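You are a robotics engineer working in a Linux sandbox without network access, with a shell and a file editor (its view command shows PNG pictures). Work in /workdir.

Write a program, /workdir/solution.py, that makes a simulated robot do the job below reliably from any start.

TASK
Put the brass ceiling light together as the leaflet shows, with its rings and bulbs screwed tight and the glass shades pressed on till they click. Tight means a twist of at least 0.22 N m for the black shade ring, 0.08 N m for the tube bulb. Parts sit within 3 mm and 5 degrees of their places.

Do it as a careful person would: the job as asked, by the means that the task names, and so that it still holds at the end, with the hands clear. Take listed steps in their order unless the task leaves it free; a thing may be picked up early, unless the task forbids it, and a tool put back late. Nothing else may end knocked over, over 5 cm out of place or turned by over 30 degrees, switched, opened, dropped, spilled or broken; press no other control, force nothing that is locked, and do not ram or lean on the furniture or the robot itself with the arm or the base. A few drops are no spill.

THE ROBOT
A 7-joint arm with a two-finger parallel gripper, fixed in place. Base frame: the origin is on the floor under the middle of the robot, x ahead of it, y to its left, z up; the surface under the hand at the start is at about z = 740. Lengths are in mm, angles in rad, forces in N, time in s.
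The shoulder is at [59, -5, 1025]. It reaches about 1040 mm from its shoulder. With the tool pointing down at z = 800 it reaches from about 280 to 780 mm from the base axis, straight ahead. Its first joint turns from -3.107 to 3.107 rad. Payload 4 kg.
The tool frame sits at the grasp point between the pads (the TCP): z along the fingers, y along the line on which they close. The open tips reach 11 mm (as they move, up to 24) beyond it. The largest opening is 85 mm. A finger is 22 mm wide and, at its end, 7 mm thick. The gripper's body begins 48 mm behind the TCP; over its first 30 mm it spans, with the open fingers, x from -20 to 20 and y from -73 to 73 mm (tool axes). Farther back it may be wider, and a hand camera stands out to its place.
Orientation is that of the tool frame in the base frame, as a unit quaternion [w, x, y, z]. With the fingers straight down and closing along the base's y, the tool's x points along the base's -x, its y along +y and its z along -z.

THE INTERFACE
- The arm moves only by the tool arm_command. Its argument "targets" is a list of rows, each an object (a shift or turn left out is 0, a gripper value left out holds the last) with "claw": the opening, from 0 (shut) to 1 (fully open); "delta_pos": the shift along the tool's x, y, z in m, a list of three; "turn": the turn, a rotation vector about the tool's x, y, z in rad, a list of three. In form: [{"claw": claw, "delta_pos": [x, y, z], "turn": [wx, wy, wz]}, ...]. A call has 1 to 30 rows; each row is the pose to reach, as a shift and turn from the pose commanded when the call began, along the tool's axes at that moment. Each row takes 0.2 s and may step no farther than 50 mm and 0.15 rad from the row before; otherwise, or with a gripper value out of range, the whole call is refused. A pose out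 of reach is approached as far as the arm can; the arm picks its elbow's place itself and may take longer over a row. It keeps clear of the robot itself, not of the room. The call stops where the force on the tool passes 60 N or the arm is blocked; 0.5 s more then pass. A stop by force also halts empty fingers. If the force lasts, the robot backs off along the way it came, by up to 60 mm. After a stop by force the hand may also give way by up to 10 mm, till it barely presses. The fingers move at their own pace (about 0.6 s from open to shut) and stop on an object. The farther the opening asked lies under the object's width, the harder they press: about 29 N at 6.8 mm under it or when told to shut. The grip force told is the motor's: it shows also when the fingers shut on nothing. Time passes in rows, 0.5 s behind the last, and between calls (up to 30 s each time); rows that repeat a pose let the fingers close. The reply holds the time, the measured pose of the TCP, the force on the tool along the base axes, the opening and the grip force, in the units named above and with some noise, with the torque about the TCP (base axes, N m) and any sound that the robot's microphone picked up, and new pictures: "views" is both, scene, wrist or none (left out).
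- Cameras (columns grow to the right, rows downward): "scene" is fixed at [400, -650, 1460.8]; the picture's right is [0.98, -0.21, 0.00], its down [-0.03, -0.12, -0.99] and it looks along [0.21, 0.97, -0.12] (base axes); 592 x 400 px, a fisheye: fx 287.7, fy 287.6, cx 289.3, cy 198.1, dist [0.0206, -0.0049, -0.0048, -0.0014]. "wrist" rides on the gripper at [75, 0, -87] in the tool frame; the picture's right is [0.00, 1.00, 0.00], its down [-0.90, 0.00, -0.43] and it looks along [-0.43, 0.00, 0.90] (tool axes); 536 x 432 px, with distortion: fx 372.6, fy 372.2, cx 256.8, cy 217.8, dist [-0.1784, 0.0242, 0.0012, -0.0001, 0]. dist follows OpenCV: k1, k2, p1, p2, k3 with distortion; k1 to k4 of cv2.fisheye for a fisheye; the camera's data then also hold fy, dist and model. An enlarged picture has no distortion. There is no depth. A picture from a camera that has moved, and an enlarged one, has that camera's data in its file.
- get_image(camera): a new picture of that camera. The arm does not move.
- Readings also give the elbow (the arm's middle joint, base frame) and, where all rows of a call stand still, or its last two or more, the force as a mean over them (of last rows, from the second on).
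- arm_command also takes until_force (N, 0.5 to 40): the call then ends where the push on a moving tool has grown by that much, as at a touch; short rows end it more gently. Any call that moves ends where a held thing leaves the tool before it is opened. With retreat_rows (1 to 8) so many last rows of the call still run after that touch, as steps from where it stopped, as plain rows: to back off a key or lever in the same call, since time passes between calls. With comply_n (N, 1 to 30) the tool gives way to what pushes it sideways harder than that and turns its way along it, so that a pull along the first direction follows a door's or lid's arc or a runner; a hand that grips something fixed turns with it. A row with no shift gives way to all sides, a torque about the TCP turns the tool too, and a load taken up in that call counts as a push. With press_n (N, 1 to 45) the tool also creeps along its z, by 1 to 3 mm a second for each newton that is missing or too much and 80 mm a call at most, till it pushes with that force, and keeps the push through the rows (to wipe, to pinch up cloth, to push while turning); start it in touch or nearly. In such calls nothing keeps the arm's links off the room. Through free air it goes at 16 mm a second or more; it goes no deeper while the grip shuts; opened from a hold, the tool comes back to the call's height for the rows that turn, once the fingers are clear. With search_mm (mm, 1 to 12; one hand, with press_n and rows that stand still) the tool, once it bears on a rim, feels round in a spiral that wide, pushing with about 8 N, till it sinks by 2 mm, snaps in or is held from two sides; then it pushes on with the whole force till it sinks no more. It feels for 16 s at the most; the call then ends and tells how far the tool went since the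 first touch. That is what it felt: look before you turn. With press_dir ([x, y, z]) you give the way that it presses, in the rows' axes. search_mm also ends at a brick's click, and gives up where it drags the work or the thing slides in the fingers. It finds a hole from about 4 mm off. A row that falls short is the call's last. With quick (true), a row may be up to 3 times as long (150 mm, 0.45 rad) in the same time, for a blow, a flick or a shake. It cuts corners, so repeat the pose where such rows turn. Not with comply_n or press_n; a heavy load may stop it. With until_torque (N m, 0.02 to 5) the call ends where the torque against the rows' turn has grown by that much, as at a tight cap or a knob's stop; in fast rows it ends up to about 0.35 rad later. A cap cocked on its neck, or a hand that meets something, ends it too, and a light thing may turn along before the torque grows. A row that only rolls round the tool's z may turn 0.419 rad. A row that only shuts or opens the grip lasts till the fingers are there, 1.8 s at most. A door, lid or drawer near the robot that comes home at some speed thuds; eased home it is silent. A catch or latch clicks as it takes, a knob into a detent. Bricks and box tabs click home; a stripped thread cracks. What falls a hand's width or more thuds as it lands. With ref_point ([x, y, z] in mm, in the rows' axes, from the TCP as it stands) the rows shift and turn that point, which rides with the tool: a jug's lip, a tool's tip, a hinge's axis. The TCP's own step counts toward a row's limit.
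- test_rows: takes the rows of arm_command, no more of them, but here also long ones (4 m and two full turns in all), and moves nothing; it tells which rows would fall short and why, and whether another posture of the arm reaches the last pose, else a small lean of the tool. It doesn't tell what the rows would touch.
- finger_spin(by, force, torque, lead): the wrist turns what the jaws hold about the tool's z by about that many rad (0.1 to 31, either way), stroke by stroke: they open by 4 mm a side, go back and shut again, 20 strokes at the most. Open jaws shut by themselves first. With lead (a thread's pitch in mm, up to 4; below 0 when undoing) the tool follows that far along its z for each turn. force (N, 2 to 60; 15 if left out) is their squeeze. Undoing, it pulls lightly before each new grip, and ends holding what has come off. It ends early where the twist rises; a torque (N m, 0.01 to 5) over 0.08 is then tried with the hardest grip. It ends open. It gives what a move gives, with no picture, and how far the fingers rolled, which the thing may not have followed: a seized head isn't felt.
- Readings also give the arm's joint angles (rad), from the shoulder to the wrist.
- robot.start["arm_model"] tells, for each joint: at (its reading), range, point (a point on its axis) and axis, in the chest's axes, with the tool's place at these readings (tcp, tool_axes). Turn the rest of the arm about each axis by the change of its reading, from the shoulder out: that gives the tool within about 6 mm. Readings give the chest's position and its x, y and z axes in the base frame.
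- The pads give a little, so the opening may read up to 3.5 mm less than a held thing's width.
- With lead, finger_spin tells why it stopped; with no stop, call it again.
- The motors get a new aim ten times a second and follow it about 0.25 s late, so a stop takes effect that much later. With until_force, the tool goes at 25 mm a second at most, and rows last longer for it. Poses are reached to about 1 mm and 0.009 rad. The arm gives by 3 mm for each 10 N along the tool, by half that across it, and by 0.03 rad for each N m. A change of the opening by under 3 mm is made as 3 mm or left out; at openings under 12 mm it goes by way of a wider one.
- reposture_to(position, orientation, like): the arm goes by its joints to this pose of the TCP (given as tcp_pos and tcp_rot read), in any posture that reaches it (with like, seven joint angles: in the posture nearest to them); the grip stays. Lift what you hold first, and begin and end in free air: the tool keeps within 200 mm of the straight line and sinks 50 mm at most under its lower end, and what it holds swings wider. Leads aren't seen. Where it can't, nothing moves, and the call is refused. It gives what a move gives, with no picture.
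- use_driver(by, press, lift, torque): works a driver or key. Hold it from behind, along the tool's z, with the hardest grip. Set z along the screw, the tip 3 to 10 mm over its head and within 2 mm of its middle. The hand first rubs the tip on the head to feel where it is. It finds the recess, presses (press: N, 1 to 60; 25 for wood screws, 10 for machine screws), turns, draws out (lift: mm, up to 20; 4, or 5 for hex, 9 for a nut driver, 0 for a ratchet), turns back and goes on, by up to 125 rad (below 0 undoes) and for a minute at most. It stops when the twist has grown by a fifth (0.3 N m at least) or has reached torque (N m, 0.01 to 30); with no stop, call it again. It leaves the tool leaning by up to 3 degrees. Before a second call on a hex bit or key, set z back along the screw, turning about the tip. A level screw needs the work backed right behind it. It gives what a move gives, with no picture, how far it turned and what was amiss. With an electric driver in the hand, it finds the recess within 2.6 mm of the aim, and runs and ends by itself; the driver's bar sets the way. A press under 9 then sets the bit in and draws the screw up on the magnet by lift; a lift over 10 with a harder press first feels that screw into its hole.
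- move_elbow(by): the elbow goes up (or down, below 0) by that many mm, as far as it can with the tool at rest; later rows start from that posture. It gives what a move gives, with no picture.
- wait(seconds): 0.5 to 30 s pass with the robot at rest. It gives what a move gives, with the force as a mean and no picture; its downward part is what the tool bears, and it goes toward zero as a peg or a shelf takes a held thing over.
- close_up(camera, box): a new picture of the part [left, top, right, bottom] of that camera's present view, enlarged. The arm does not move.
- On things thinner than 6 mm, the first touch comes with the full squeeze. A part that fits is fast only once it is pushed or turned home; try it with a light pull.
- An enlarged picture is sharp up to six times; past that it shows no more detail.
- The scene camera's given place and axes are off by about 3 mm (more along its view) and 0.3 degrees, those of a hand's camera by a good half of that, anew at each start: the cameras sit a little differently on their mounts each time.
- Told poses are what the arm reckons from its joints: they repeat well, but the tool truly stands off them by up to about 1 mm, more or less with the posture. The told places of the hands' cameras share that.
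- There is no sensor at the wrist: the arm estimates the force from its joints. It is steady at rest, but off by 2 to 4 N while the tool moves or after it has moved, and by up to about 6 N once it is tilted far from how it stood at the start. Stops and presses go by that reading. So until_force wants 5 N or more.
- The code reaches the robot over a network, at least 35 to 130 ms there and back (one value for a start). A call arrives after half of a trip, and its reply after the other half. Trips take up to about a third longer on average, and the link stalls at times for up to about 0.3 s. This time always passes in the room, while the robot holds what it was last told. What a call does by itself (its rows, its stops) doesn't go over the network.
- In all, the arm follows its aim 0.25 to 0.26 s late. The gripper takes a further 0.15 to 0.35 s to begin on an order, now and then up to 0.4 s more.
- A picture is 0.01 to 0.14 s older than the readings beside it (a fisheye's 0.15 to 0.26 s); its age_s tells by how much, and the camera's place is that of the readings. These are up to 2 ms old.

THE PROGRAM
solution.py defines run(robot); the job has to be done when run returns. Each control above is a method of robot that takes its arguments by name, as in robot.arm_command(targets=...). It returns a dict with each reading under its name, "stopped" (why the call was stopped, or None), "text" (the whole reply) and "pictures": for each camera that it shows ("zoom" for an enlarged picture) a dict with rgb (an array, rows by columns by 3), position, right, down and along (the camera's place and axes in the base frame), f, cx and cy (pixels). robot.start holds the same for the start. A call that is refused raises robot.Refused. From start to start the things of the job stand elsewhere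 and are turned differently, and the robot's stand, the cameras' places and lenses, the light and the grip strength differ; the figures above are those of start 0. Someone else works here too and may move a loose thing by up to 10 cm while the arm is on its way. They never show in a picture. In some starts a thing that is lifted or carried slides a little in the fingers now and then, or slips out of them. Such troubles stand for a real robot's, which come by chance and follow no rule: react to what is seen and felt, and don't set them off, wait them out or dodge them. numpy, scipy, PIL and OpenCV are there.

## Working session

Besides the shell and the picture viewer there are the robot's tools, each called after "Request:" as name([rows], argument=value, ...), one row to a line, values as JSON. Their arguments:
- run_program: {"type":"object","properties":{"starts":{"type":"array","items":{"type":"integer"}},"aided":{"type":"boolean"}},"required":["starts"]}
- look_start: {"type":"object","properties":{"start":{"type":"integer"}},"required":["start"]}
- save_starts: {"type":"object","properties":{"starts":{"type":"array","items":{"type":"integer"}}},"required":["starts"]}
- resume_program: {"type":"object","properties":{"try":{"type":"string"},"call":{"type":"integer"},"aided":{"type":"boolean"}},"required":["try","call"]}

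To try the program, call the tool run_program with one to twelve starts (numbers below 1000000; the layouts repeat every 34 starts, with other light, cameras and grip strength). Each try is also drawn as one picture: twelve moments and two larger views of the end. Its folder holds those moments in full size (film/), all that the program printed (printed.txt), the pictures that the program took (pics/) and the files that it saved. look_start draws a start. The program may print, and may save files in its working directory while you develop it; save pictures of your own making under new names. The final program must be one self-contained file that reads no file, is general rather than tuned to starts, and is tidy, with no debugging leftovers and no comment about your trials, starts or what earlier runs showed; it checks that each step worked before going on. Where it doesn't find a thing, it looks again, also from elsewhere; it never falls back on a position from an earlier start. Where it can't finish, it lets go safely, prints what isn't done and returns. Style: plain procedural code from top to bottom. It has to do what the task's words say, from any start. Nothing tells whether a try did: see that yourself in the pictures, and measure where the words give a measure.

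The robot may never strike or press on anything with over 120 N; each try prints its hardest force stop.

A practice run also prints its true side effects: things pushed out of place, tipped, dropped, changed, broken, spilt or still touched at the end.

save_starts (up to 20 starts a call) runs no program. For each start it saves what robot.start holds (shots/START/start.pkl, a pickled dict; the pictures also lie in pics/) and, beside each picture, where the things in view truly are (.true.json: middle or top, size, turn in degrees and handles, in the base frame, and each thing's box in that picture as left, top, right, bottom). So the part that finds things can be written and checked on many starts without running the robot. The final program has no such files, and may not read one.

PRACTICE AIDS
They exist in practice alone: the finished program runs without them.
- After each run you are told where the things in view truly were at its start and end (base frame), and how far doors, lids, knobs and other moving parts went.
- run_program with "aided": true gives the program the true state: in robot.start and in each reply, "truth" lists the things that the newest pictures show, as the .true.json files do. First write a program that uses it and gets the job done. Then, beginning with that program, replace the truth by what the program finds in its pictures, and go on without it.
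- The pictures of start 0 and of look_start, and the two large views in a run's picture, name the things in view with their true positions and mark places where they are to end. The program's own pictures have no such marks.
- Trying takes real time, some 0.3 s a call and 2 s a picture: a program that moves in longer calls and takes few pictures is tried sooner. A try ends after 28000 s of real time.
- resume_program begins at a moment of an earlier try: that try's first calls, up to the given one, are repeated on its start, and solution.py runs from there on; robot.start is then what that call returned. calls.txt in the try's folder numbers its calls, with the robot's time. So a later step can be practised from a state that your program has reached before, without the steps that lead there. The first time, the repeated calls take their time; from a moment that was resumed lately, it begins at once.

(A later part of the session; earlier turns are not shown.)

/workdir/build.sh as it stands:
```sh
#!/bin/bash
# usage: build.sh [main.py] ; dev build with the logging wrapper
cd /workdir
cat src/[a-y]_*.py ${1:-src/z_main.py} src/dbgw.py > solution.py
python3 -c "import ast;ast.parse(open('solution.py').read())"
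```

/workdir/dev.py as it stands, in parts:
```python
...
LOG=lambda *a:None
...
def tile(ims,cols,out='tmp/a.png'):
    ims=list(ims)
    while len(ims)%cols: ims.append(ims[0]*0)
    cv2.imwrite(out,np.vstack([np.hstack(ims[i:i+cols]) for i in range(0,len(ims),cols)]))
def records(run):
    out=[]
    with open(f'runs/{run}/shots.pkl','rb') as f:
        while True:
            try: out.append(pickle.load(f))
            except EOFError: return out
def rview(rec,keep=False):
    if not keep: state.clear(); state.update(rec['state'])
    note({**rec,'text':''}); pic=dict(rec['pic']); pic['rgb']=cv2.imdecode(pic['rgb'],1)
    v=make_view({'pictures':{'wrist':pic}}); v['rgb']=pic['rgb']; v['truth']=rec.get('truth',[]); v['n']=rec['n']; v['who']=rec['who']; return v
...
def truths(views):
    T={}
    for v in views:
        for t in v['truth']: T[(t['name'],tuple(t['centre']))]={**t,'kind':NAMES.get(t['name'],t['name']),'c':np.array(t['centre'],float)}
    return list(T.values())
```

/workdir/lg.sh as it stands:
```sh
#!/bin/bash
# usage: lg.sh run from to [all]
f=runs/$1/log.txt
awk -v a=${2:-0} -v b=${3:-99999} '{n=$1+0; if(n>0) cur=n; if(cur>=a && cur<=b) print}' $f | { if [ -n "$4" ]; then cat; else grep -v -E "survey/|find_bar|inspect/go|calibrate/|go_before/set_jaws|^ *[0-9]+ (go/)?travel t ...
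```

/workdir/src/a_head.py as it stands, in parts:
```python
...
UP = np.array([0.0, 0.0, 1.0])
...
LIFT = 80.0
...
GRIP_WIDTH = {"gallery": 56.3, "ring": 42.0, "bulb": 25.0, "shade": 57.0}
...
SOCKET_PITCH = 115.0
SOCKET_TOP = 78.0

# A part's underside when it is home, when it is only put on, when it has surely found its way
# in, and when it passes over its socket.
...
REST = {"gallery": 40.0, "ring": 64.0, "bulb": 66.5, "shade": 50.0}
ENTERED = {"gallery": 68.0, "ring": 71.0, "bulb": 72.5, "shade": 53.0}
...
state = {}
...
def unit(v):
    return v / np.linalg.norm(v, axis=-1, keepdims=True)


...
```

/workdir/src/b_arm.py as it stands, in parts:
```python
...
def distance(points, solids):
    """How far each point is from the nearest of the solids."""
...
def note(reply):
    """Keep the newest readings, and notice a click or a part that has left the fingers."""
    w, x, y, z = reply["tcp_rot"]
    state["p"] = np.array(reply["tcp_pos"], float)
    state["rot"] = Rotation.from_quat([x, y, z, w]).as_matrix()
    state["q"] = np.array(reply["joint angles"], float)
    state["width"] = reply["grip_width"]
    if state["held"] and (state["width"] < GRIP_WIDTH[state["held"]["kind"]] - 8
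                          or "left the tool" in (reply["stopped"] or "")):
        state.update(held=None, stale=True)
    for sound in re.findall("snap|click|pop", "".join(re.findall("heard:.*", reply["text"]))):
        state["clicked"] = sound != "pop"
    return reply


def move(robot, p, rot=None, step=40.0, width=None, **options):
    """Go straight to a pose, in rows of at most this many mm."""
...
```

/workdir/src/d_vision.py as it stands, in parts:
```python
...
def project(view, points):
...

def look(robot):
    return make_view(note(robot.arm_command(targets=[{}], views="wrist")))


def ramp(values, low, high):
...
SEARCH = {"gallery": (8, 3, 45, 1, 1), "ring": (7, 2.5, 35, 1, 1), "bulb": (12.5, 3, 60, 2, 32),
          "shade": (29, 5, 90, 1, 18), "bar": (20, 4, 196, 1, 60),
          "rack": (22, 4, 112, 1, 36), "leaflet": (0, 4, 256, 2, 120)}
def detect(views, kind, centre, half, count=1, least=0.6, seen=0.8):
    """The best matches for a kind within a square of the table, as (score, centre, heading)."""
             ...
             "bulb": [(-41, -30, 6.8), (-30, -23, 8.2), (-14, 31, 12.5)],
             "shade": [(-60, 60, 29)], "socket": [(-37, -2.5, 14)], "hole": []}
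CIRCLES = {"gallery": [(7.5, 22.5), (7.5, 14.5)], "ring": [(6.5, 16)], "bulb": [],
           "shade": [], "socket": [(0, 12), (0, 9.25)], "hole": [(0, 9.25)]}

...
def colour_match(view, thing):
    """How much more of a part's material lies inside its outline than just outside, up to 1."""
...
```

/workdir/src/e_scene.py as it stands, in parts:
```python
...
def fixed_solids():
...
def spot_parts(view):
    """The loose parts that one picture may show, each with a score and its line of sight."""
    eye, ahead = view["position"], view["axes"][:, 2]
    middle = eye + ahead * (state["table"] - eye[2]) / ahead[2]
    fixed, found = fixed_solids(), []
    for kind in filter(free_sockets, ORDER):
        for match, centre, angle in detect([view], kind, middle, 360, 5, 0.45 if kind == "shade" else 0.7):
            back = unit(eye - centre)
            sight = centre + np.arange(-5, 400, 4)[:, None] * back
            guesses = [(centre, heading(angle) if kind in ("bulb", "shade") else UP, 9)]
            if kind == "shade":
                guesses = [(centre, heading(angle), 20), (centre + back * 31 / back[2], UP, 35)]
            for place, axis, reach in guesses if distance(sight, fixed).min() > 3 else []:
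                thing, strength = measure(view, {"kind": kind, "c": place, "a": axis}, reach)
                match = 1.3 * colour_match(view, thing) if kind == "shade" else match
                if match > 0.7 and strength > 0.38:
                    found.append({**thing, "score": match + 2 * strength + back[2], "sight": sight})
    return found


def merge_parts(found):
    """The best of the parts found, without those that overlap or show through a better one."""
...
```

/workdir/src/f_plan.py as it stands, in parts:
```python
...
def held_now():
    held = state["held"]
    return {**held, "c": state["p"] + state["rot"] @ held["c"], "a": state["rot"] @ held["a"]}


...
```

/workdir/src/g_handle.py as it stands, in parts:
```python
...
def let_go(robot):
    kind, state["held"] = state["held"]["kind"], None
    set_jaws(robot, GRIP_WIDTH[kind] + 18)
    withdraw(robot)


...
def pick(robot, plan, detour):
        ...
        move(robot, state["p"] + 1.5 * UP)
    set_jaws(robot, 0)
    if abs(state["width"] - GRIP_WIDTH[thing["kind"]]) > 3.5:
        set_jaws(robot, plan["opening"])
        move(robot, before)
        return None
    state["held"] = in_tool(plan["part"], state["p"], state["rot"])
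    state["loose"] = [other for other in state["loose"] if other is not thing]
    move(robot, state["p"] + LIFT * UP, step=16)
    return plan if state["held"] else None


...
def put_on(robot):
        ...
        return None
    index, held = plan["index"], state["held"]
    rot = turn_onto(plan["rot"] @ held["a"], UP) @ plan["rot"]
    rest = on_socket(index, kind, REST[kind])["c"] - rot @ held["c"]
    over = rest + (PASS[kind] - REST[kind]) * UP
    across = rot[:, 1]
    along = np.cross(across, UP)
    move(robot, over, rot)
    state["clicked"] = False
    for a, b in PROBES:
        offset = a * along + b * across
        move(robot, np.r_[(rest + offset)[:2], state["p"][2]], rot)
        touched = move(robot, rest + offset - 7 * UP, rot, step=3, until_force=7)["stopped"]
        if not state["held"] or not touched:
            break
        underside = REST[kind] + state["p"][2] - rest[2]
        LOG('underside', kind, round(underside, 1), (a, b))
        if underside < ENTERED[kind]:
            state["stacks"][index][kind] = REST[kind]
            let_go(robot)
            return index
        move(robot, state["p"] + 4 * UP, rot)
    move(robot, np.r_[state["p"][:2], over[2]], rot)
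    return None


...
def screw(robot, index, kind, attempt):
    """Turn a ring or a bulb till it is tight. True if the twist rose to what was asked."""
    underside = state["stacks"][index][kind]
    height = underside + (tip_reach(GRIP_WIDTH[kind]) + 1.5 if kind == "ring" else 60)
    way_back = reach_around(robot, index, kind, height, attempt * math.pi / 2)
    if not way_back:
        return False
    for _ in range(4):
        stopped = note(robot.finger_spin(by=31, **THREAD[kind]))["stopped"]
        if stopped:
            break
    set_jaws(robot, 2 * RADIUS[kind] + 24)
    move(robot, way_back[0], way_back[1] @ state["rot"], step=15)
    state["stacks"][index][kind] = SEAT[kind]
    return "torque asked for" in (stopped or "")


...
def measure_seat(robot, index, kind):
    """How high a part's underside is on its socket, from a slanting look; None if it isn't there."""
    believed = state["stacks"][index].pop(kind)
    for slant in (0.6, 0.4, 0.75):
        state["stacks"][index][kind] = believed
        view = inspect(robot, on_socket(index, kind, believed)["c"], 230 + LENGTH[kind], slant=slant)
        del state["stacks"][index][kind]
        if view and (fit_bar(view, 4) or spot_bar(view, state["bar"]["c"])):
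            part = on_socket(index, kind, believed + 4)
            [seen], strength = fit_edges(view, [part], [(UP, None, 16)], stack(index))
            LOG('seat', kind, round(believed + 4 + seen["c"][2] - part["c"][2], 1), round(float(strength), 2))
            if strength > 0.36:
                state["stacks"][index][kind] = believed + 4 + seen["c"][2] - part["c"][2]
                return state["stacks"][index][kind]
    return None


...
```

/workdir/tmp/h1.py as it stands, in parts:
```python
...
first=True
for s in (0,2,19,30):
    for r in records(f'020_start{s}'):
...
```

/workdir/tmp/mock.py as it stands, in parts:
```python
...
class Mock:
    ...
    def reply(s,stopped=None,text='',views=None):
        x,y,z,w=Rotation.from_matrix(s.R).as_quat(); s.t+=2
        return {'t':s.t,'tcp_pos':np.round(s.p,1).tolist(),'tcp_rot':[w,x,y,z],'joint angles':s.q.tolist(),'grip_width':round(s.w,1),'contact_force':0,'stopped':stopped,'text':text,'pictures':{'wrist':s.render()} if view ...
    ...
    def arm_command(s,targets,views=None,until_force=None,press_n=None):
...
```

```bash
cd /workdir; W=170 ./lg.sh 020_start30 54 160 | grep -v "put_on/move t.*w=[0-9.]* $" | head -50;  W=170 ./lg.sh 020_start30 262 330 | grep -v "put_on/move t.*w=[0-9.]* $" | cut -c1-120| head -40; grep -h "left the tool" runs/0*/log.txt | cut -c1-150
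```

```text
 54 measure_seat/inspect/look t=130 p=[543.8, -64.2, 927.7] F=[-2.6, 0.1, -2.5] w=74.4 
seat gallery 39.1 0.54
 60 pick/look t=139 p=[614.1, -411.6, 859.2] F=[-1.2, 0.6, -0.5] w=78.3 
 63 pick/move t=146 p=[613.3, -411.5, 759.4] F=[-1.8, 0.5, 0.9] w=78.3 uf8 
 64 pick/set_jaws t=148 p=[613.2, -411.4, 759.5] F=[-1.7, 0.4, 0.3] w=56.4 
 65 pick/move t=150 p=[613.0, -411.6, 839.1] F=[-1.2, 0.8, -1.2] w=56.4 
 69 put_on/measure_held/look t=155 p=[623.9, -189.8, 858.9] F=[-2.8, -0.2, -0.4] w=56.4 
held fit 0.61 {'gallery', 'c': ([-0.34, 0. , 15.17]), 'a': ([ 0.05, -0. , -1. ])} {'gallery', 'c': ([ 0.87, -0. , 13.91]), 'a': ([-0., -0., -1.])}
 72 put_on/move t=162 p=[623.6, -189.8, 799.4] F=[-3.2, -0.2, 1.5] w=56.4 uf7 TOUCH r23
underside gallery 40.4 (0, 0)
 73 put_on/let_go/set_jaws t=163 p=[623.6, -189.8, 799.4] F=[-2.9, -0.1, 1.2] w=74.4 
 74 put_on/let_go/withdraw/move t=164 p=[622.8, -189.4, 859.8] F=[-1.8, 0.4, -1.9] w=74.4 
 76 measure_seat/inspect/look t=167 p=[585.2, -171.1, 929.1] F=[-1.3, -1.8, -1.1] w=74.4 
seat gallery 41.8 0.53
 82 pick/look t=177 p=[746.2, 180.6, 859.4] F=[0.2, 0.2, -0.2] w=78.3 
 85 pick/move t=183 p=[754.1, 190.6, 760.5] F=[-1.4, 0.7, 1.1] w=78.3 uf8 
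 86 pick/set_jaws t=185 p=[755.2, 192.0, 763.9] F=[-3.4, 2.8, 2.8] w=0.0 
 87 pick/set_jaws t=187 p=[754.8, 192.0, 763.1] F=[-2.1, 0.5, -0.6] w=78.0 
 88 pick/move t=189 p=[745.4, 180.3, 856.9] F=[-1.1, 0.9, 0.3] w=78.0 
 118 pick/look t=270 p=[795.3, 183.6, 846.5] F=[-1.7, 0.8, 1.5] w=78.0 
 121 pick/move t=278 p=[838.8, 154.7, 763.2] F=[-3.1, 1.1, 1.3] w=78.0 uf8 
 122 pick/set_jaws t=279 p=[838.4, 154.3, 762.7] F=[-2.2, 1.1, 1.1] w=57.6 
 123 pick/move t=281 p=[838.6, 154.2, 841.7] F=[-2.3, 0.0, -0.1] w=57.6 
 128 put_on/measure_held/look t=291 p=[549.8, 36.7, 862.2] F=[-2.2, 3.0, 1.5] w=57.6 
held fit 0.49 {'gallery', 'c': ([-5.87, 0. , 20.45]), 'a': ([ 0.58, -0. , -0.82])} {'gallery', 'c': ([-4.4 , 0. , 17.43]), 'a': ([ 0.53, -0. , -0.85])}
 131 put_on/move t=296 p=[549.9, 37.9, 826.7] F=[-1.3, 2.2, 2.3] w=56.4 uf7 TOUCH r16
underside gallery 61.5 (0, 0)
 132 put_on/let_go/set_jaws t=297 p=[549.9, 38.0, 826.7] F=[-1.7, 2.6, 2.4] w=74.4 
 133 put_on/let_go/withdraw/move t=298 p=[543.3, 72.8, 876.3] F=[-3.2, 2.0, 0.3] w=74.4 
 135 measure_seat/inspect/look t=302 p=[504.6, 38.4, 927.4] F=[-2.9, 0.2, -1.6] w=74.4 
seat gallery 43.3 0.48
 136 press/reach_around/set_jaws t=303 p=[504.6, 38.4, 927.4] F=[-2.9, 0.2, -1.5] w=82.5 
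 138 press/reach_around/move t=309 p=[547.4, 27.7, 802.1] F=[-0.8, 0.3, 0.4] w=82.5 uf8 
 139 press/set_jaws t=311 p=[549.9, 27.4, 803.2] F=[2.0, 1.6, 2.3] w=56.1 
 140 press t=313 p=[549.9, 27.4, 803.1] F=[-0.6, 0.4, 10.2] w=56.1 {'press_n': 10} 
 141 press t=315 p=[549.9, 27.5, 803.1] F=[-0.6, 0.3, 9.9] w=56.1 {'press_n': 10} 
 142 press/move t=316 p=[549.9, 27.5, 803.1] F=[-0.2, 1.9, 8.2] w=56.1 
 143 press/set_jaws t=318 p=[549.9, 27.5, 803.1] F=[-1.4, 0.9, 1.9] w=85.2 
 144 press/move t=319 p=[545.6, 28.2, 863.8] F=[-3.2, 0.0, -2.0] w=85.2 
 146 measure_seat/inspect/look t=323 p=[501.5, 35.3, 927.6] F=[-0.6, -2.2, -1.3] w=85.2 
seat gallery 38.1 0.54
 149 pick/look t=329 p=[386.9, -252.1, 861.8] F=[-1.4, 0.2, -0.3] w=62.4 
 152 pick/move t=336 p=[384.8, -252.7, 761.5] F=[-2.0, 0.4, 1.6] w=62.4 uf8 
 153 pick/set_jaws t=338 p=[384.8, -252.7, 761.8] F=[-2.2, 0.4, 1.5] w=42.0 
 154 pick/move t=339 p=[385.4, -252.3, 842.3] F=[-3.5, 1.0, -1.8] w=42.0 
 156 put_on/measure_held/look t=342 p=[586.3, -80.4, 861.3] F=[-1.5, -1.7, -0.3] w=42.0 
held fit 0.56 {'ring', 'c': ([-6.79, 0. , 26.01]), 'a': ([ 0.13, -0. , -0.99])} {'ring', 'c': ([-0.16, -0. , 17.22]), 'a': ([-0., -0., -1.])}
 159 put_on/move t=348 p=[586.8, -83.5, 841.0] F=[-1.7, -0.4, 1.7] w=42.0 uf7 TOUCH r13
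underside ring 70.2 (0, 0)
 160 put_on/let_go/set_jaws t=349 p=[586.9, -83.6, 841.1] F=[-1.8, -0.3, 1.8] w=60.0 
 262 put_on/move t=1102 p=[581.5, -95.7, 876.5] F=[-0.6, -0.4, -1.6] w=24.9 uf7 TOUCH r5
underside bulb 82.7 (2.5, 0)
 265 put_on/move t=1105 p=[579.7, -101.5, 874.6] F=[-2.7, -1.7, -1.0] w=24.9 uf7 TOUCH r5
underside bulb 80.8 (-2.5, 0)
 268 put_on/move t=1108 p=[577.8, -98.3, 876.6] F=[0.2, -0.5, -1.5] w=24.9 uf7 TOUCH r4
underside bulb 82.8 (0, 2.5)
 271 put_on/move t=1111 p=[582.5, -98.5, 876.5] F=[-1.4, -1.2, -2.4] w=24.9 uf7 TOUCH r5
underside bulb 82.7 (0, -2.5)
 274 put_on/move t=1114 p=[582.7, -93.8, 876.3] F=[-0.8, -2.5, -1.6] w=24.9 uf7 TOUCH r4
underside bulb 82.5 (5, 0)
 277 put_on/move t=1118 p=[577.8, -105.0, 866.4] F=[-0.6, -2.0, -0.8] w=24.9 uf7 TOUCH r7
underside bulb 72.6 (-5, 0)
 280 put_on/move t=1121 p=[579.3, -94.4, 864.7] F=[-0.3, -0.2, -2.7] w=24.9 uf7 TOUCH r5
underside bulb 70.9 (3, 3)
 281 put_on/let_go/set_jaws t=1122 p=[579.3, -94.5, 864.7] F=[-0.4, -0.4, -2.6] w=43.2 
 282 put_on/let_go/withdraw/move t=1123 p=[560.2, -145.2, 890.8] F=[-1.1, 0.2, -5.1] w=43.2 
 283 screw/reach_around/set_jaws t=1124 p=[560.3, -145.2, 890.8] F=[-0.8, 0.1, -5.0] w=49.2 
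 288 screw/reach_around/move t=1135 p=[587.7, -79.3, 864.5] F=[-1.4, 1.6, 0.1] w=49.2 uf8 
 289 screw t=1138 p=[587.7, -79.4, 864.7] F=[-1.4, 1.6, 0.0] w=0.0 {'by': 31, 'force': 15, 'torque': 0.12, 'lead': 2.8} 
 290 screw/set_jaws t=1139 p=[587.8, -79.4, 864.7] F=[-1.5, 1.6, 0.1] w=49.5 
 291 screw/move t=1141 p=[587.7, -78.5, 929.8] F=[-2.3, 0.9, -2.1] w=49.5 
 293 measure_seat/inspect/look t=1147 p=[481.2, -56.4, 1026.3] F=[-1.8, 1.6, -0.2] w=49.5 
seat bulb 52.7 0.3
 295 measure_seat/inspect/look t=1150 p=[514.4, -61.3, 1042.6] F=[-2.0, 0.7, -1.5] w=49.5 
seat bulb 53.3 0.44
 296 screw/reach_around/set_jaws t=1151 p=[514.5, -61.3, 1042.6] F=[-1.9, 0.5, -1.5] w=49.5 
 298 screw/reach_around/move t=1156 p=[588.0, -79.0, 850.5] F=[-3.4, 0.2, 0.6] w=49.5 uf8 
 299 screw t=1159 p=[587.9, -78.9, 851.2] F=[-3.6, 0.6, 0.4] w=0.0 {'by': 31, 'force': 15, 'torque': 0.12, 'lead': 2.8} 
 300 screw/set_jaws t=1160 p=[587.9, -78.9, 851.2] F=[-3.5, 0.6, 0.5] w=49.5 
 301 screw/move t=1162 p=[589.0, -78.5, 916.1] F=[0.2, -0.3, -1.0] w=49.5 
 303 measure_seat/inspect/look t=1166 p=[482.3, -56.6, 1026.7] F=[0.0, 0.9, -0.1] w=49.5 
seat bulb 63.7 0.3
 305 measure_seat/inspect/look t=1169 p=[515.1, -60.8, 1042.5] F=[-3.9, 0.0, 0.4] w=49.5 
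seat bulb 48.5 0.48
 306 screw/reach_around/set_jaws t=1170 p=[515.1, -60.8, 1042.5] F=[-3.8, 0.1, 0.6] w=49.5 
 308 screw/reach_around/move t=1178 p=[589.3, -78.7, 845.9] F=[-1.8, 0.6, 1.7] w=49.5 uf8 
 309 screw t=1181 p=[589.3, -78.7, 846.2] F=[-1.8, 0.5, 1.8] w=0.0 {'by': 31, 'force': 15, 'torque': 0.12, 'lead': 2.8} 
 310 screw/set_jaws t=1182 p=[589.3, -78.7, 846.2] F=[-1.8, 0.6, 1.9] w=49.5 
 311 screw/move t=1184 p=[589.1, -79.3, 911.9] F=[-1.7, 0.0, -0.7] w=49.5 
 313 measure_seat/inspect/look t=1190 p=[483.2, -56.1, 1026.9] F=[-0.5, 0.4, 0.2] w=49.5 
  81 go/travel t=172 p=[655.2, 120.7, 854.1] F=[2.1, -6.0, -0.4] w=26.5  STOP the held thing left the tool; the commanded pose is now the measured one
  80 mount_three/take_part/pick/move t=183 p=[494.5, 229.3, 832.0] F=[1.0, 0.5, -2.0] w=4.4  STOP stopped in row 5: the held thing left the tool; the 
 115 travel t=265 p=[508.3, 231.9, 890.9] F=[0.9, -0.9, -3.1] w=40.7  STOP the held thing left the tool; the commanded pose is now the measured one ['
```

```bash
cd /workdir; cat > tmp/h3.py <<'EOF'
exec(open('dev.py').read())
for s in (0,2,19,30):
    last=None
    for r in records(f'020_start{s}'):
        st=r['state']
        if not st['bar'] or r['n']>290: continue
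        T=[t for t in r.get('truth',[]) if t['name']=='brass light bar']
        if not T: continue
        key=tuple(st['bar']['c'].round(2))
        if key!=last: print(s,r['n'],prev['who'][-32:],prev['n'],'err',st['bar']['c'][:2]-T[0]['centre'][:2],'true',T[0]['centre'][:2],'yaw',round(math.degrees(st['bar']['yaw']),1),T[0]['yaw'],'table',round(st['table'],1),st['camera'][:3])
        last=key; prev=r
    prev=r
EOF
sed -i 's/^for s in (0,2,19,30):/prev={"who":"","n":0}\nfor s in (0,2,19,30):/' tmp/h3.py; python3 tmp/h3.py
```

```text
0 8  0 err [-0.26  2.24] true [605.0, -97.0] yaw 56.6 57.0 table 740.0 [0. 0. 0.]
0 37 assemble/calibrate/inspect/look 34 err [-0.61  0.34] true [605.0, -97.0] yaw 56.6 57.0 table 738.8 [ 0.29  1.15 -0.5 ]
0 56 fasten/measure_seat/inspect/look 53 err [-0.75 -0.23] true [605.0, -97.0] yaw 56.6 57.0 table 738.8 [ 0.29  1.15 -0.5 ]
0 75 fasten/measure_seat/inspect/look 72 err [-0.75 -0.3 ] true [605.0, -97.0] yaw 56.5 57.0 table 738.8 [ 0.29  1.15 -0.5 ]
0 89 survey/find_bar/inspect/look 87 err [0.46 0.97] true [605.0, -97.0] yaw 57.0 57.0 table 738.8 [ 0.29  1.15 -0.5 ]
0 114 survey/find_bar/inspect/look 112 err [0.16 0.63] true [605.0, -97.0] yaw 56.7 57.0 table 738.8 [ 0.29  1.15 -0.5 ]
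0 140 survey/find_bar/inspect/look 137 err [-0.29  1.63] true [605.0, -97.0] yaw 57.0 57.0 table 738.8 [ 0.29  1.15 -0.5 ]
0 184 survey/find_bar/inspect/look 182 err [-0.88  2.02] true [605.0, -97.0] yaw 56.8 57.0 table 738.8 [ 0.29  1.15 -0.5 ]
0 209 survey/find_bar/inspect/look 207 err [-0.1   1.13] true [605.0, -97.0] yaw 57.0 57.0 table 738.8 [ 0.29  1.15 -0.5 ]
0 235 survey/find_bar/inspect/look 232 err [-0.5   1.81] true [605.0, -97.0] yaw 57.0 57.0 table 738.8 [ 0.29  1.15 -0.5 ]
0 279 survey/find_bar/inspect/look 277 err [-0.21  1.66] true [605.0, -97.0] yaw 56.6 57.0 table 738.8 [ 0.29  1.15 -0.5 ]
2 8 mount_three/survey/inspect/look 297 err [-0.3   0.24] true [585.0, 70.0] yaw 90.2 -90.0 table 740.0 [0. 0. 0.]
2 37 assemble/calibrate/inspect/look 34 err [ 1.23 -1.46] true [585.0, 70.0] yaw 90.1 -90.0 table 738.7 [ 0.82  0.94 -0.47]
2 56 fasten/measure_seat/inspect/look 53 err [ 1.   -1.09] true [585.0, 70.0] yaw 90.2 -90.0 table 738.7 [ 0.82  0.94 -0.47]
2 75 fasten/measure_seat/inspect/look 72 err [ 1.2  -1.06] true [585.0, 70.0] yaw 89.8 -90.0 table 738.7 [ 0.82  0.94 -0.47]
2 87 survey/find_bar/inspect/look 85 err [ 1.6  -0.09] true [585.0, 70.0] yaw 90.0 -90.0 table 738.7 [ 0.82  0.94 -0.47]
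2 123 survey/find_bar/inspect/look 121 err [ 0.72 -1.01] true [585.0, 70.0] yaw 90.3 -90.0 table 738.7 [ 0.82  0.94 -0.47]
2 163 fasten/measure_seat/inspect/look 160 err [ 2.5  -1.37] true [585.0, 70.0] yaw 90.8 -90.0 table 738.7 [ 0.82  0.94 -0.47]
2 195 fasten/measure_seat/inspect/look 192 err [ 2.45 -1.21] true [585.0, 69.0] yaw 90.6 -90.0 table 738.7 [ 0.82  0.94 -0.47]
2 228 fasten/measure_seat/inspect/look 224 err [ 1.45 -0.94] true [585.0, 68.0] yaw 90.6 -90.0 table 738.7 [ 0.82  0.94 -0.47]
2 254 fasten/measure_seat/inspect/look 251 err [ 2.54 -0.94] true [585.0, 68.0] yaw 90.5 -90.0 table 738.7 [ 0.82  0.94 -0.47]
2 268 survey/find_bar/inspect/look 266 err [ 0.81 -1.27] true [585.0, 68.0] yaw 90.6 -90.0 table 738.7 [ 0.82  0.94 -0.47]
19 8 fasten/measure_seat/inspect/look 754 err [0.44 0.35] true [505.0, 205.0] yaw 84.7 -95.0 table 740.0 [0. 0. 0.]
19 37 assemble/calibrate/inspect/look 34 err [ 0.02 -0.96] true [505.0, 205.0] yaw 84.7 -95.0 table 738.6 [-0.48  0.42  0.51]
19 56 fasten/measure_seat/inspect/look 53 err [-0.26 -0.74] true [505.0, 205.0] yaw 84.5 -95.0 table 738.6 [-0.48  0.42  0.51]
19 75 fasten/measure_seat/inspect/look 72 err [ 0.15 -0.87] true [505.0, 205.0] yaw 84.7 -95.0 table 738.6 [-0.48  0.42  0.51]
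19 94 fasten/measure_seat/inspect/look 91 err [ 0.4  -0.44] true [505.0, 205.0] yaw 84.5 -95.0 table 738.6 [-0.48  0.42  0.51]
19 120 fasten/measure_seat/inspect/look 117 err [ 0.12 -0.88] true [505.0, 205.0] yaw 84.4 -95.0 table 738.6 [-0.48  0.42  0.51]
19 146 fasten/measure_seat/inspect/look 143 err [ 0.37 -0.63] true [505.0, 205.0] yaw 84.2 -95.0 table 738.6 [-0.48  0.42  0.51]
19 171 fasten/measure_seat/inspect/look 167 err [ 1.18 -0.31] true [505.0, 205.0] yaw 84.7 -95.0 table 738.6 [-0.48  0.42  0.51]
19 211 fasten/measure_seat/inspect/look 208 err [-0.13 -1.  ] true [506.0, 205.0] yaw 84.3 -95.0 table 738.6 [-0.48  0.42  0.51]
19 241 fasten/measure_seat/inspect/look 238 err [-0.2  -0.54] true [506.0, 205.0] yaw 84.6 -95.0 table 738.6 [-0.48  0.42  0.51]
30 9 fasten/measure_seat/inspect/look 544 err [0.81 0.04] true [588.0, -80.0] yaw 108.2 108.0 table 740.0 [0. 0. 0.]
30 38 assemble/calibrate/inspect/look 35 err [-0.36 -0.56] true [588.0, -80.0] yaw 108.1 108.0 table 737.6 [-0.54  0.27 -0.81]
30 60 fasten/measure_seat/inspect/look 54 err [-0.7 -0.6] true [588.0, -80.0] yaw 108.0 108.0 table 737.6 [-0.54  0.27 -0.81]
30 82 fasten/measure_seat/inspect/look 76 err [-0.57  0.34] true [588.0, -80.0] yaw 108.1 108.0 table 737.6 [-0.54  0.27 -0.81]
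30 97 survey/find_bar/inspect/look 95 err [4.7  4.18] true [588.0, -80.0] yaw 111.4 108.0 table 737.6 [-0.54  0.27 -0.81]
30 146 fasten/measure_seat/inspect/look 135 err [-1.41 -0.26] true [588.0, -80.0] yaw 109.8 108.0 table 737.6 [-0.54  0.27 -0.81]
30 149 fasten/measure_seat/inspect/look 146 err [-2.05 -0.36] true [588.0, -80.0] yaw 108.3 108.0 table 737.6 [-0.54  0.27 -0.81]
30 181 fasten/measure_seat/inspect/look 169 err [-1.42 -1.45] true [588.0, -80.0] yaw 108.5 108.0 table 737.6 [-0.54  0.27 -0.81]
30 190 fasten/measure_seat/inspect/look 181 err [-0.34 -2.61] true [588.0, -78.0] yaw 108.4 108.0 table 737.6 [-0.54  0.27 -0.81]
30 193 fasten/measure_seat/inspect/look 190 err [-1.11 -1.05] true [588.0, -78.0] yaw 108.3 108.0 table 737.6 [-0.54  0.27 -0.81]
30 219 fasten/measure_seat/inspect/look 214 err [-1.57 -0.43] true [588.0, -79.0] yaw 108.7 108.0 table 737.6 [-0.54  0.27 -0.81]
30 246 fasten/measure_seat/inspect/look 242 err [-0.28 -0.5 ] true [588.0, -78.0] yaw 108.4 109.0 table 737.6 [-0.54  0.27 -0.81]
```

```bash
cd /workdir; grep -A0 " 289 " runs/020_start30/log.txt | cut -c1-420; grep " 165 " runs/020_start30/log.txt | cut -c150-520; grep " 174 " runs/020_start30/log.txt | cut -c150-520
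python3 - <<'EOF'
import re
def sub(f,a,b):
    s=open(f).read(); assert s.count(a)==1,(f,a,s.count(a)); open(f,'w').write(s.replace(a,b))
sub('src/d_vision.py','"socket": [(-37, -2.5, 14)]','"socket": [(-38, -3.8, 14)]')
sub('src/d_vision.py','"socket": [(0, 12), (0, 9.25)]','"socket": [(-1.3, 12), (-1.3, 9.25)]')
sub('src/b_arm.py','''    state["width"] = reply["grip_width"]
''','''    state["width"] = reply["grip_width"]
    state["force"] = np.array(reply["contact_force"], float)
''')
sub('src/g_handle.py','''    move(robot, state["p"] + LIFT * UP, step=16)
    return plan''','''    look(robot)
    move(robot, state["p"] + LIFT * UP, step=16)
    look(robot)
    return plan''')
sub('src/g_handle.py','''        if underside < ENTERED[kind]:
            state["stacks"][index][kind] = REST[kind]
            let_go(robot)
            return index
        move(robot, state["p"] + 4 * UP, rot)
''','''        entered = underside < ENTERED[kind]
        if not entered:
            move(robot, state["p"] + 4 * UP, rot)
        if entered or state["force"][2] < hanging - 5.5:
            state["stacks"][index][kind] = REST[kind]
            look(robot)
            let_go(robot)
            return index
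''')
sub('src/g_handle.py','''    state["clicked"] = False
    for a, b''','''    state["clicked"], hanging = False, state["force"][2]
    for a, b''')
sub('src/g_handle.py','''        if stopped:
            break
    set_jaws''','''        if stopped or state["width"] < GRIP_WIDTH[kind] - 5:
            break
    set_jaws''')
sub('src/g_handle.py','''round(float(strength), 2))
            if strength > 0.36:''','''round(float(strength), 2), round(float(colour_match(view, seen)), 2))
            if strength > 0.36:''')
sub('src/e_scene.py','''            back = unit(eye - centre)
            sight = centre''','''            back = unit(eye - centre)
            raised = centre + back * RACK_TOP / back[2]
            if rack and distance(raised - SEARCH[kind][0] * UP, [rack]) < 6:
                centre = raised
            sight = centre''')
sub('src/e_scene.py','''    fixed, found = fixed_solids(), []''','''    fixed, rack, found = fixed_solids(), state["furniture"].get("rack"), []''')
sub('src/a_head.py','''SOCKET_TOP = 78.0
''','''SOCKET_TOP = 78.0
RACK_TOP = 27.0
''')
EOF
cat > src/dbg_truth.py <<'EOF'


# ======== dev override: in-hand pose from the truth
_NAMES = {'brass shade gallery': 'gallery', 'black shade ring': 'ring', 'tube bulb': 'bulb', 'green glass shade': 'shade'}
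def measure_held(robot):
    r = note(robot.arm_command(targets=[{}], views="wrist"))
    h = state["held"]
    T = [t for t in r.get('truth', []) if h and _NAMES.get(t['name']) == h['kind']]
    if T:
        t = min(T, key=lambda t: np.linalg.norm(np.array(t['centre']) - state['p']))
        c = state['rot'].T @ (np.array(t['centre']) - state['p'])
        tilt = math.degrees(math.acos(np.clip(held_now()['a'][2], -1, 1)))
        big = np.linalg.norm(c - h['c']) > 3.5
        LOG('SLIDE' if big else 'held', h['kind'], c - h['c'], 'tilt', t['tilt'], round(tilt))
        if big and np.linalg.norm(c - h['c']) < 50:
            h['c'] = c * (1, 0, 1)
EOF
cat src/z_main.py src/dbg_truth.py > tmp/main_t.py; ./build.sh tmp/main_t.py
cat > tmp/s0.py <<'EOF'
exec(open('dev.py').read())
R=[r for r in records('020_start0') if 'survey/inspect' in r['who'] and 85<r['n']<112]
views=[rview(r) for r in R]
for t in merge_parts(sum(map(spot_parts,views),[])): print(t['kind'],t['c'],round(t['score'],2))
EOF
python3 tmp/s0.py
```

```text
 289 assemble/mount_three/fasten/screw t=1138 p=[587.7, -79.4, 864.7] F=[-1.4, 1.6, 0.0] w=0.0 {'by': 31, 'force': 15, 'torque': 0.12, 'lead': 2.8} STOP the jaws are shut, and hold nothing ['mean force: [-1.41, 1.73, 0.05]', 'fingers rolled: 0.0', 'strokes: 0']
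OP the twist at the wrist rose to the torque asked for ['mean force: [-1.61, 1.33, 0.46]', 'fingers rolled: 0.314', 'strokes: 2']
 ['mean force: [-0.7, 0.04, -0.11]', 'fingers rolled: 12.566', 'strokes: 5']
ring [395.2  93.3 745.8] 3.53
ring [421.51 -15.12 745.8 ] 3.48
ring [ 391.4  -206.98  745.8 ] 3.46
shade [432.02 220.79 767.8 ] 3.36
bulb [500.79 112.55 751.3 ] 3.32
bulb [719.75 117.75 751.3 ] 3.29
shade [ 378.21 -323.77  767.8 ] 3.26
bulb [783.22 208.84 751.3 ] 3.24
shade [ 772.93 -362.98  767.8 ] 3.17
```

```bash
cd /workdir; cat >> tmp/s0.py <<'EOF'
ims=[]
for v in views:
    u=project(v,np.array([644,160,774.]))
    if 30<u[0]<506 and 30<u[1]<400:
        print(v['n'],u,[(round(float(m),2),c) for m,c,a in detect([v],'gallery',np.array([644,160,774.]),60,2,0.2)])
        x,y=np.clip(u.astype(int),80,[456,352]); ims.append(cv2.resize(v['rgb'][y-80:y+80,x-80:x+80,::-1],None,fx=2,fy=2,interpolation=cv2.INTER_CUBIC))
tile(ims,len(ims))
print([t for t in truths(views) if t['kind']=='gallery'])
EOF
python3 tmp/s0.py | tail -n +10
```

```text
91 [35.42 36.19] [(1.05, array([650. , 175. , 746.8])), (0.29, array([644. , 136. , 746.8]))]
95 [409.03 158.96] [(1.09, array([650. , 151. , 746.8])), (0.32, array([644. , 112. , 746.8]))]
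97 [157.88 134.1 ] [(1.07, array([647. , 169. , 746.8])), (0.31, array([647. , 127. , 746.8]))]
105 [ 58.12 317.57] [(0.32, array([674. , 202. , 746.8])), (0.29, array([704. , 124. , 746.8]))]
107 [312.98 284.49] [(1.08, array([638. , 154. , 746.8])), (0.34, array([638. , 115. , 746.8]))]
[{'name': 'brass shade gallery', 'centre': [604.0, -98.0, 787.0], 'size': [58.0, 58.0, 15.0], 'yaw': -86.0, 'tilt': 0, 'foot_top_z': [780.0, 795.0], 'kind': 'gallery', 'c': array([604., -98., 787.])}, {'name': 'brass shade gallery', 'centre': [542.0, -193.0, 787.0], 'size': [58.0, 58.0, 15.0], 'yaw': 95.0, 'tilt': 0, 'foot_top_z': [780.0, 795.0], 'kind': 'gallery', 'c': array([ 542., -193.,  787.])}, {'name': 'brass shade gallery', 'centre': [644.0, 160.0, 774.0], 'size': [58.0, 58.0, 15.0], 'yaw': 104.0, 'tilt': 0, 'foot_top_z': [767.0, 782.0], 'kind': 'gallery', 'c': array([644., 160., 774.])}]
```

View /workdir/tmp/a.png

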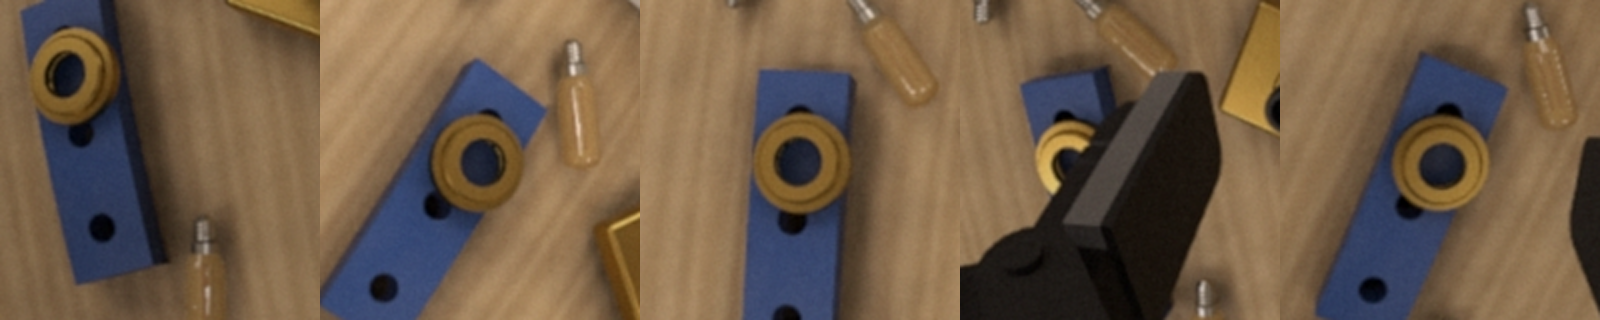

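```bash
cd /workdir; sed -i 's/sight = centre + np.arange(-5, 400, 4)/sight = centre + np.arange(-2, 400, 4)/' src/e_scene.py; python3 tmp/s0.py | head -3; cat src/z_main.py src/dbg_truth.py > tmp/main_t.py; ./build.sh tmp/main_t.py
```

```text
ring [395.2  93.3 745.8] 3.53
ring [421.51 -15.12 745.8 ] 3.48
ring [ 391.4  -206.98  745.8 ] 3.46
```

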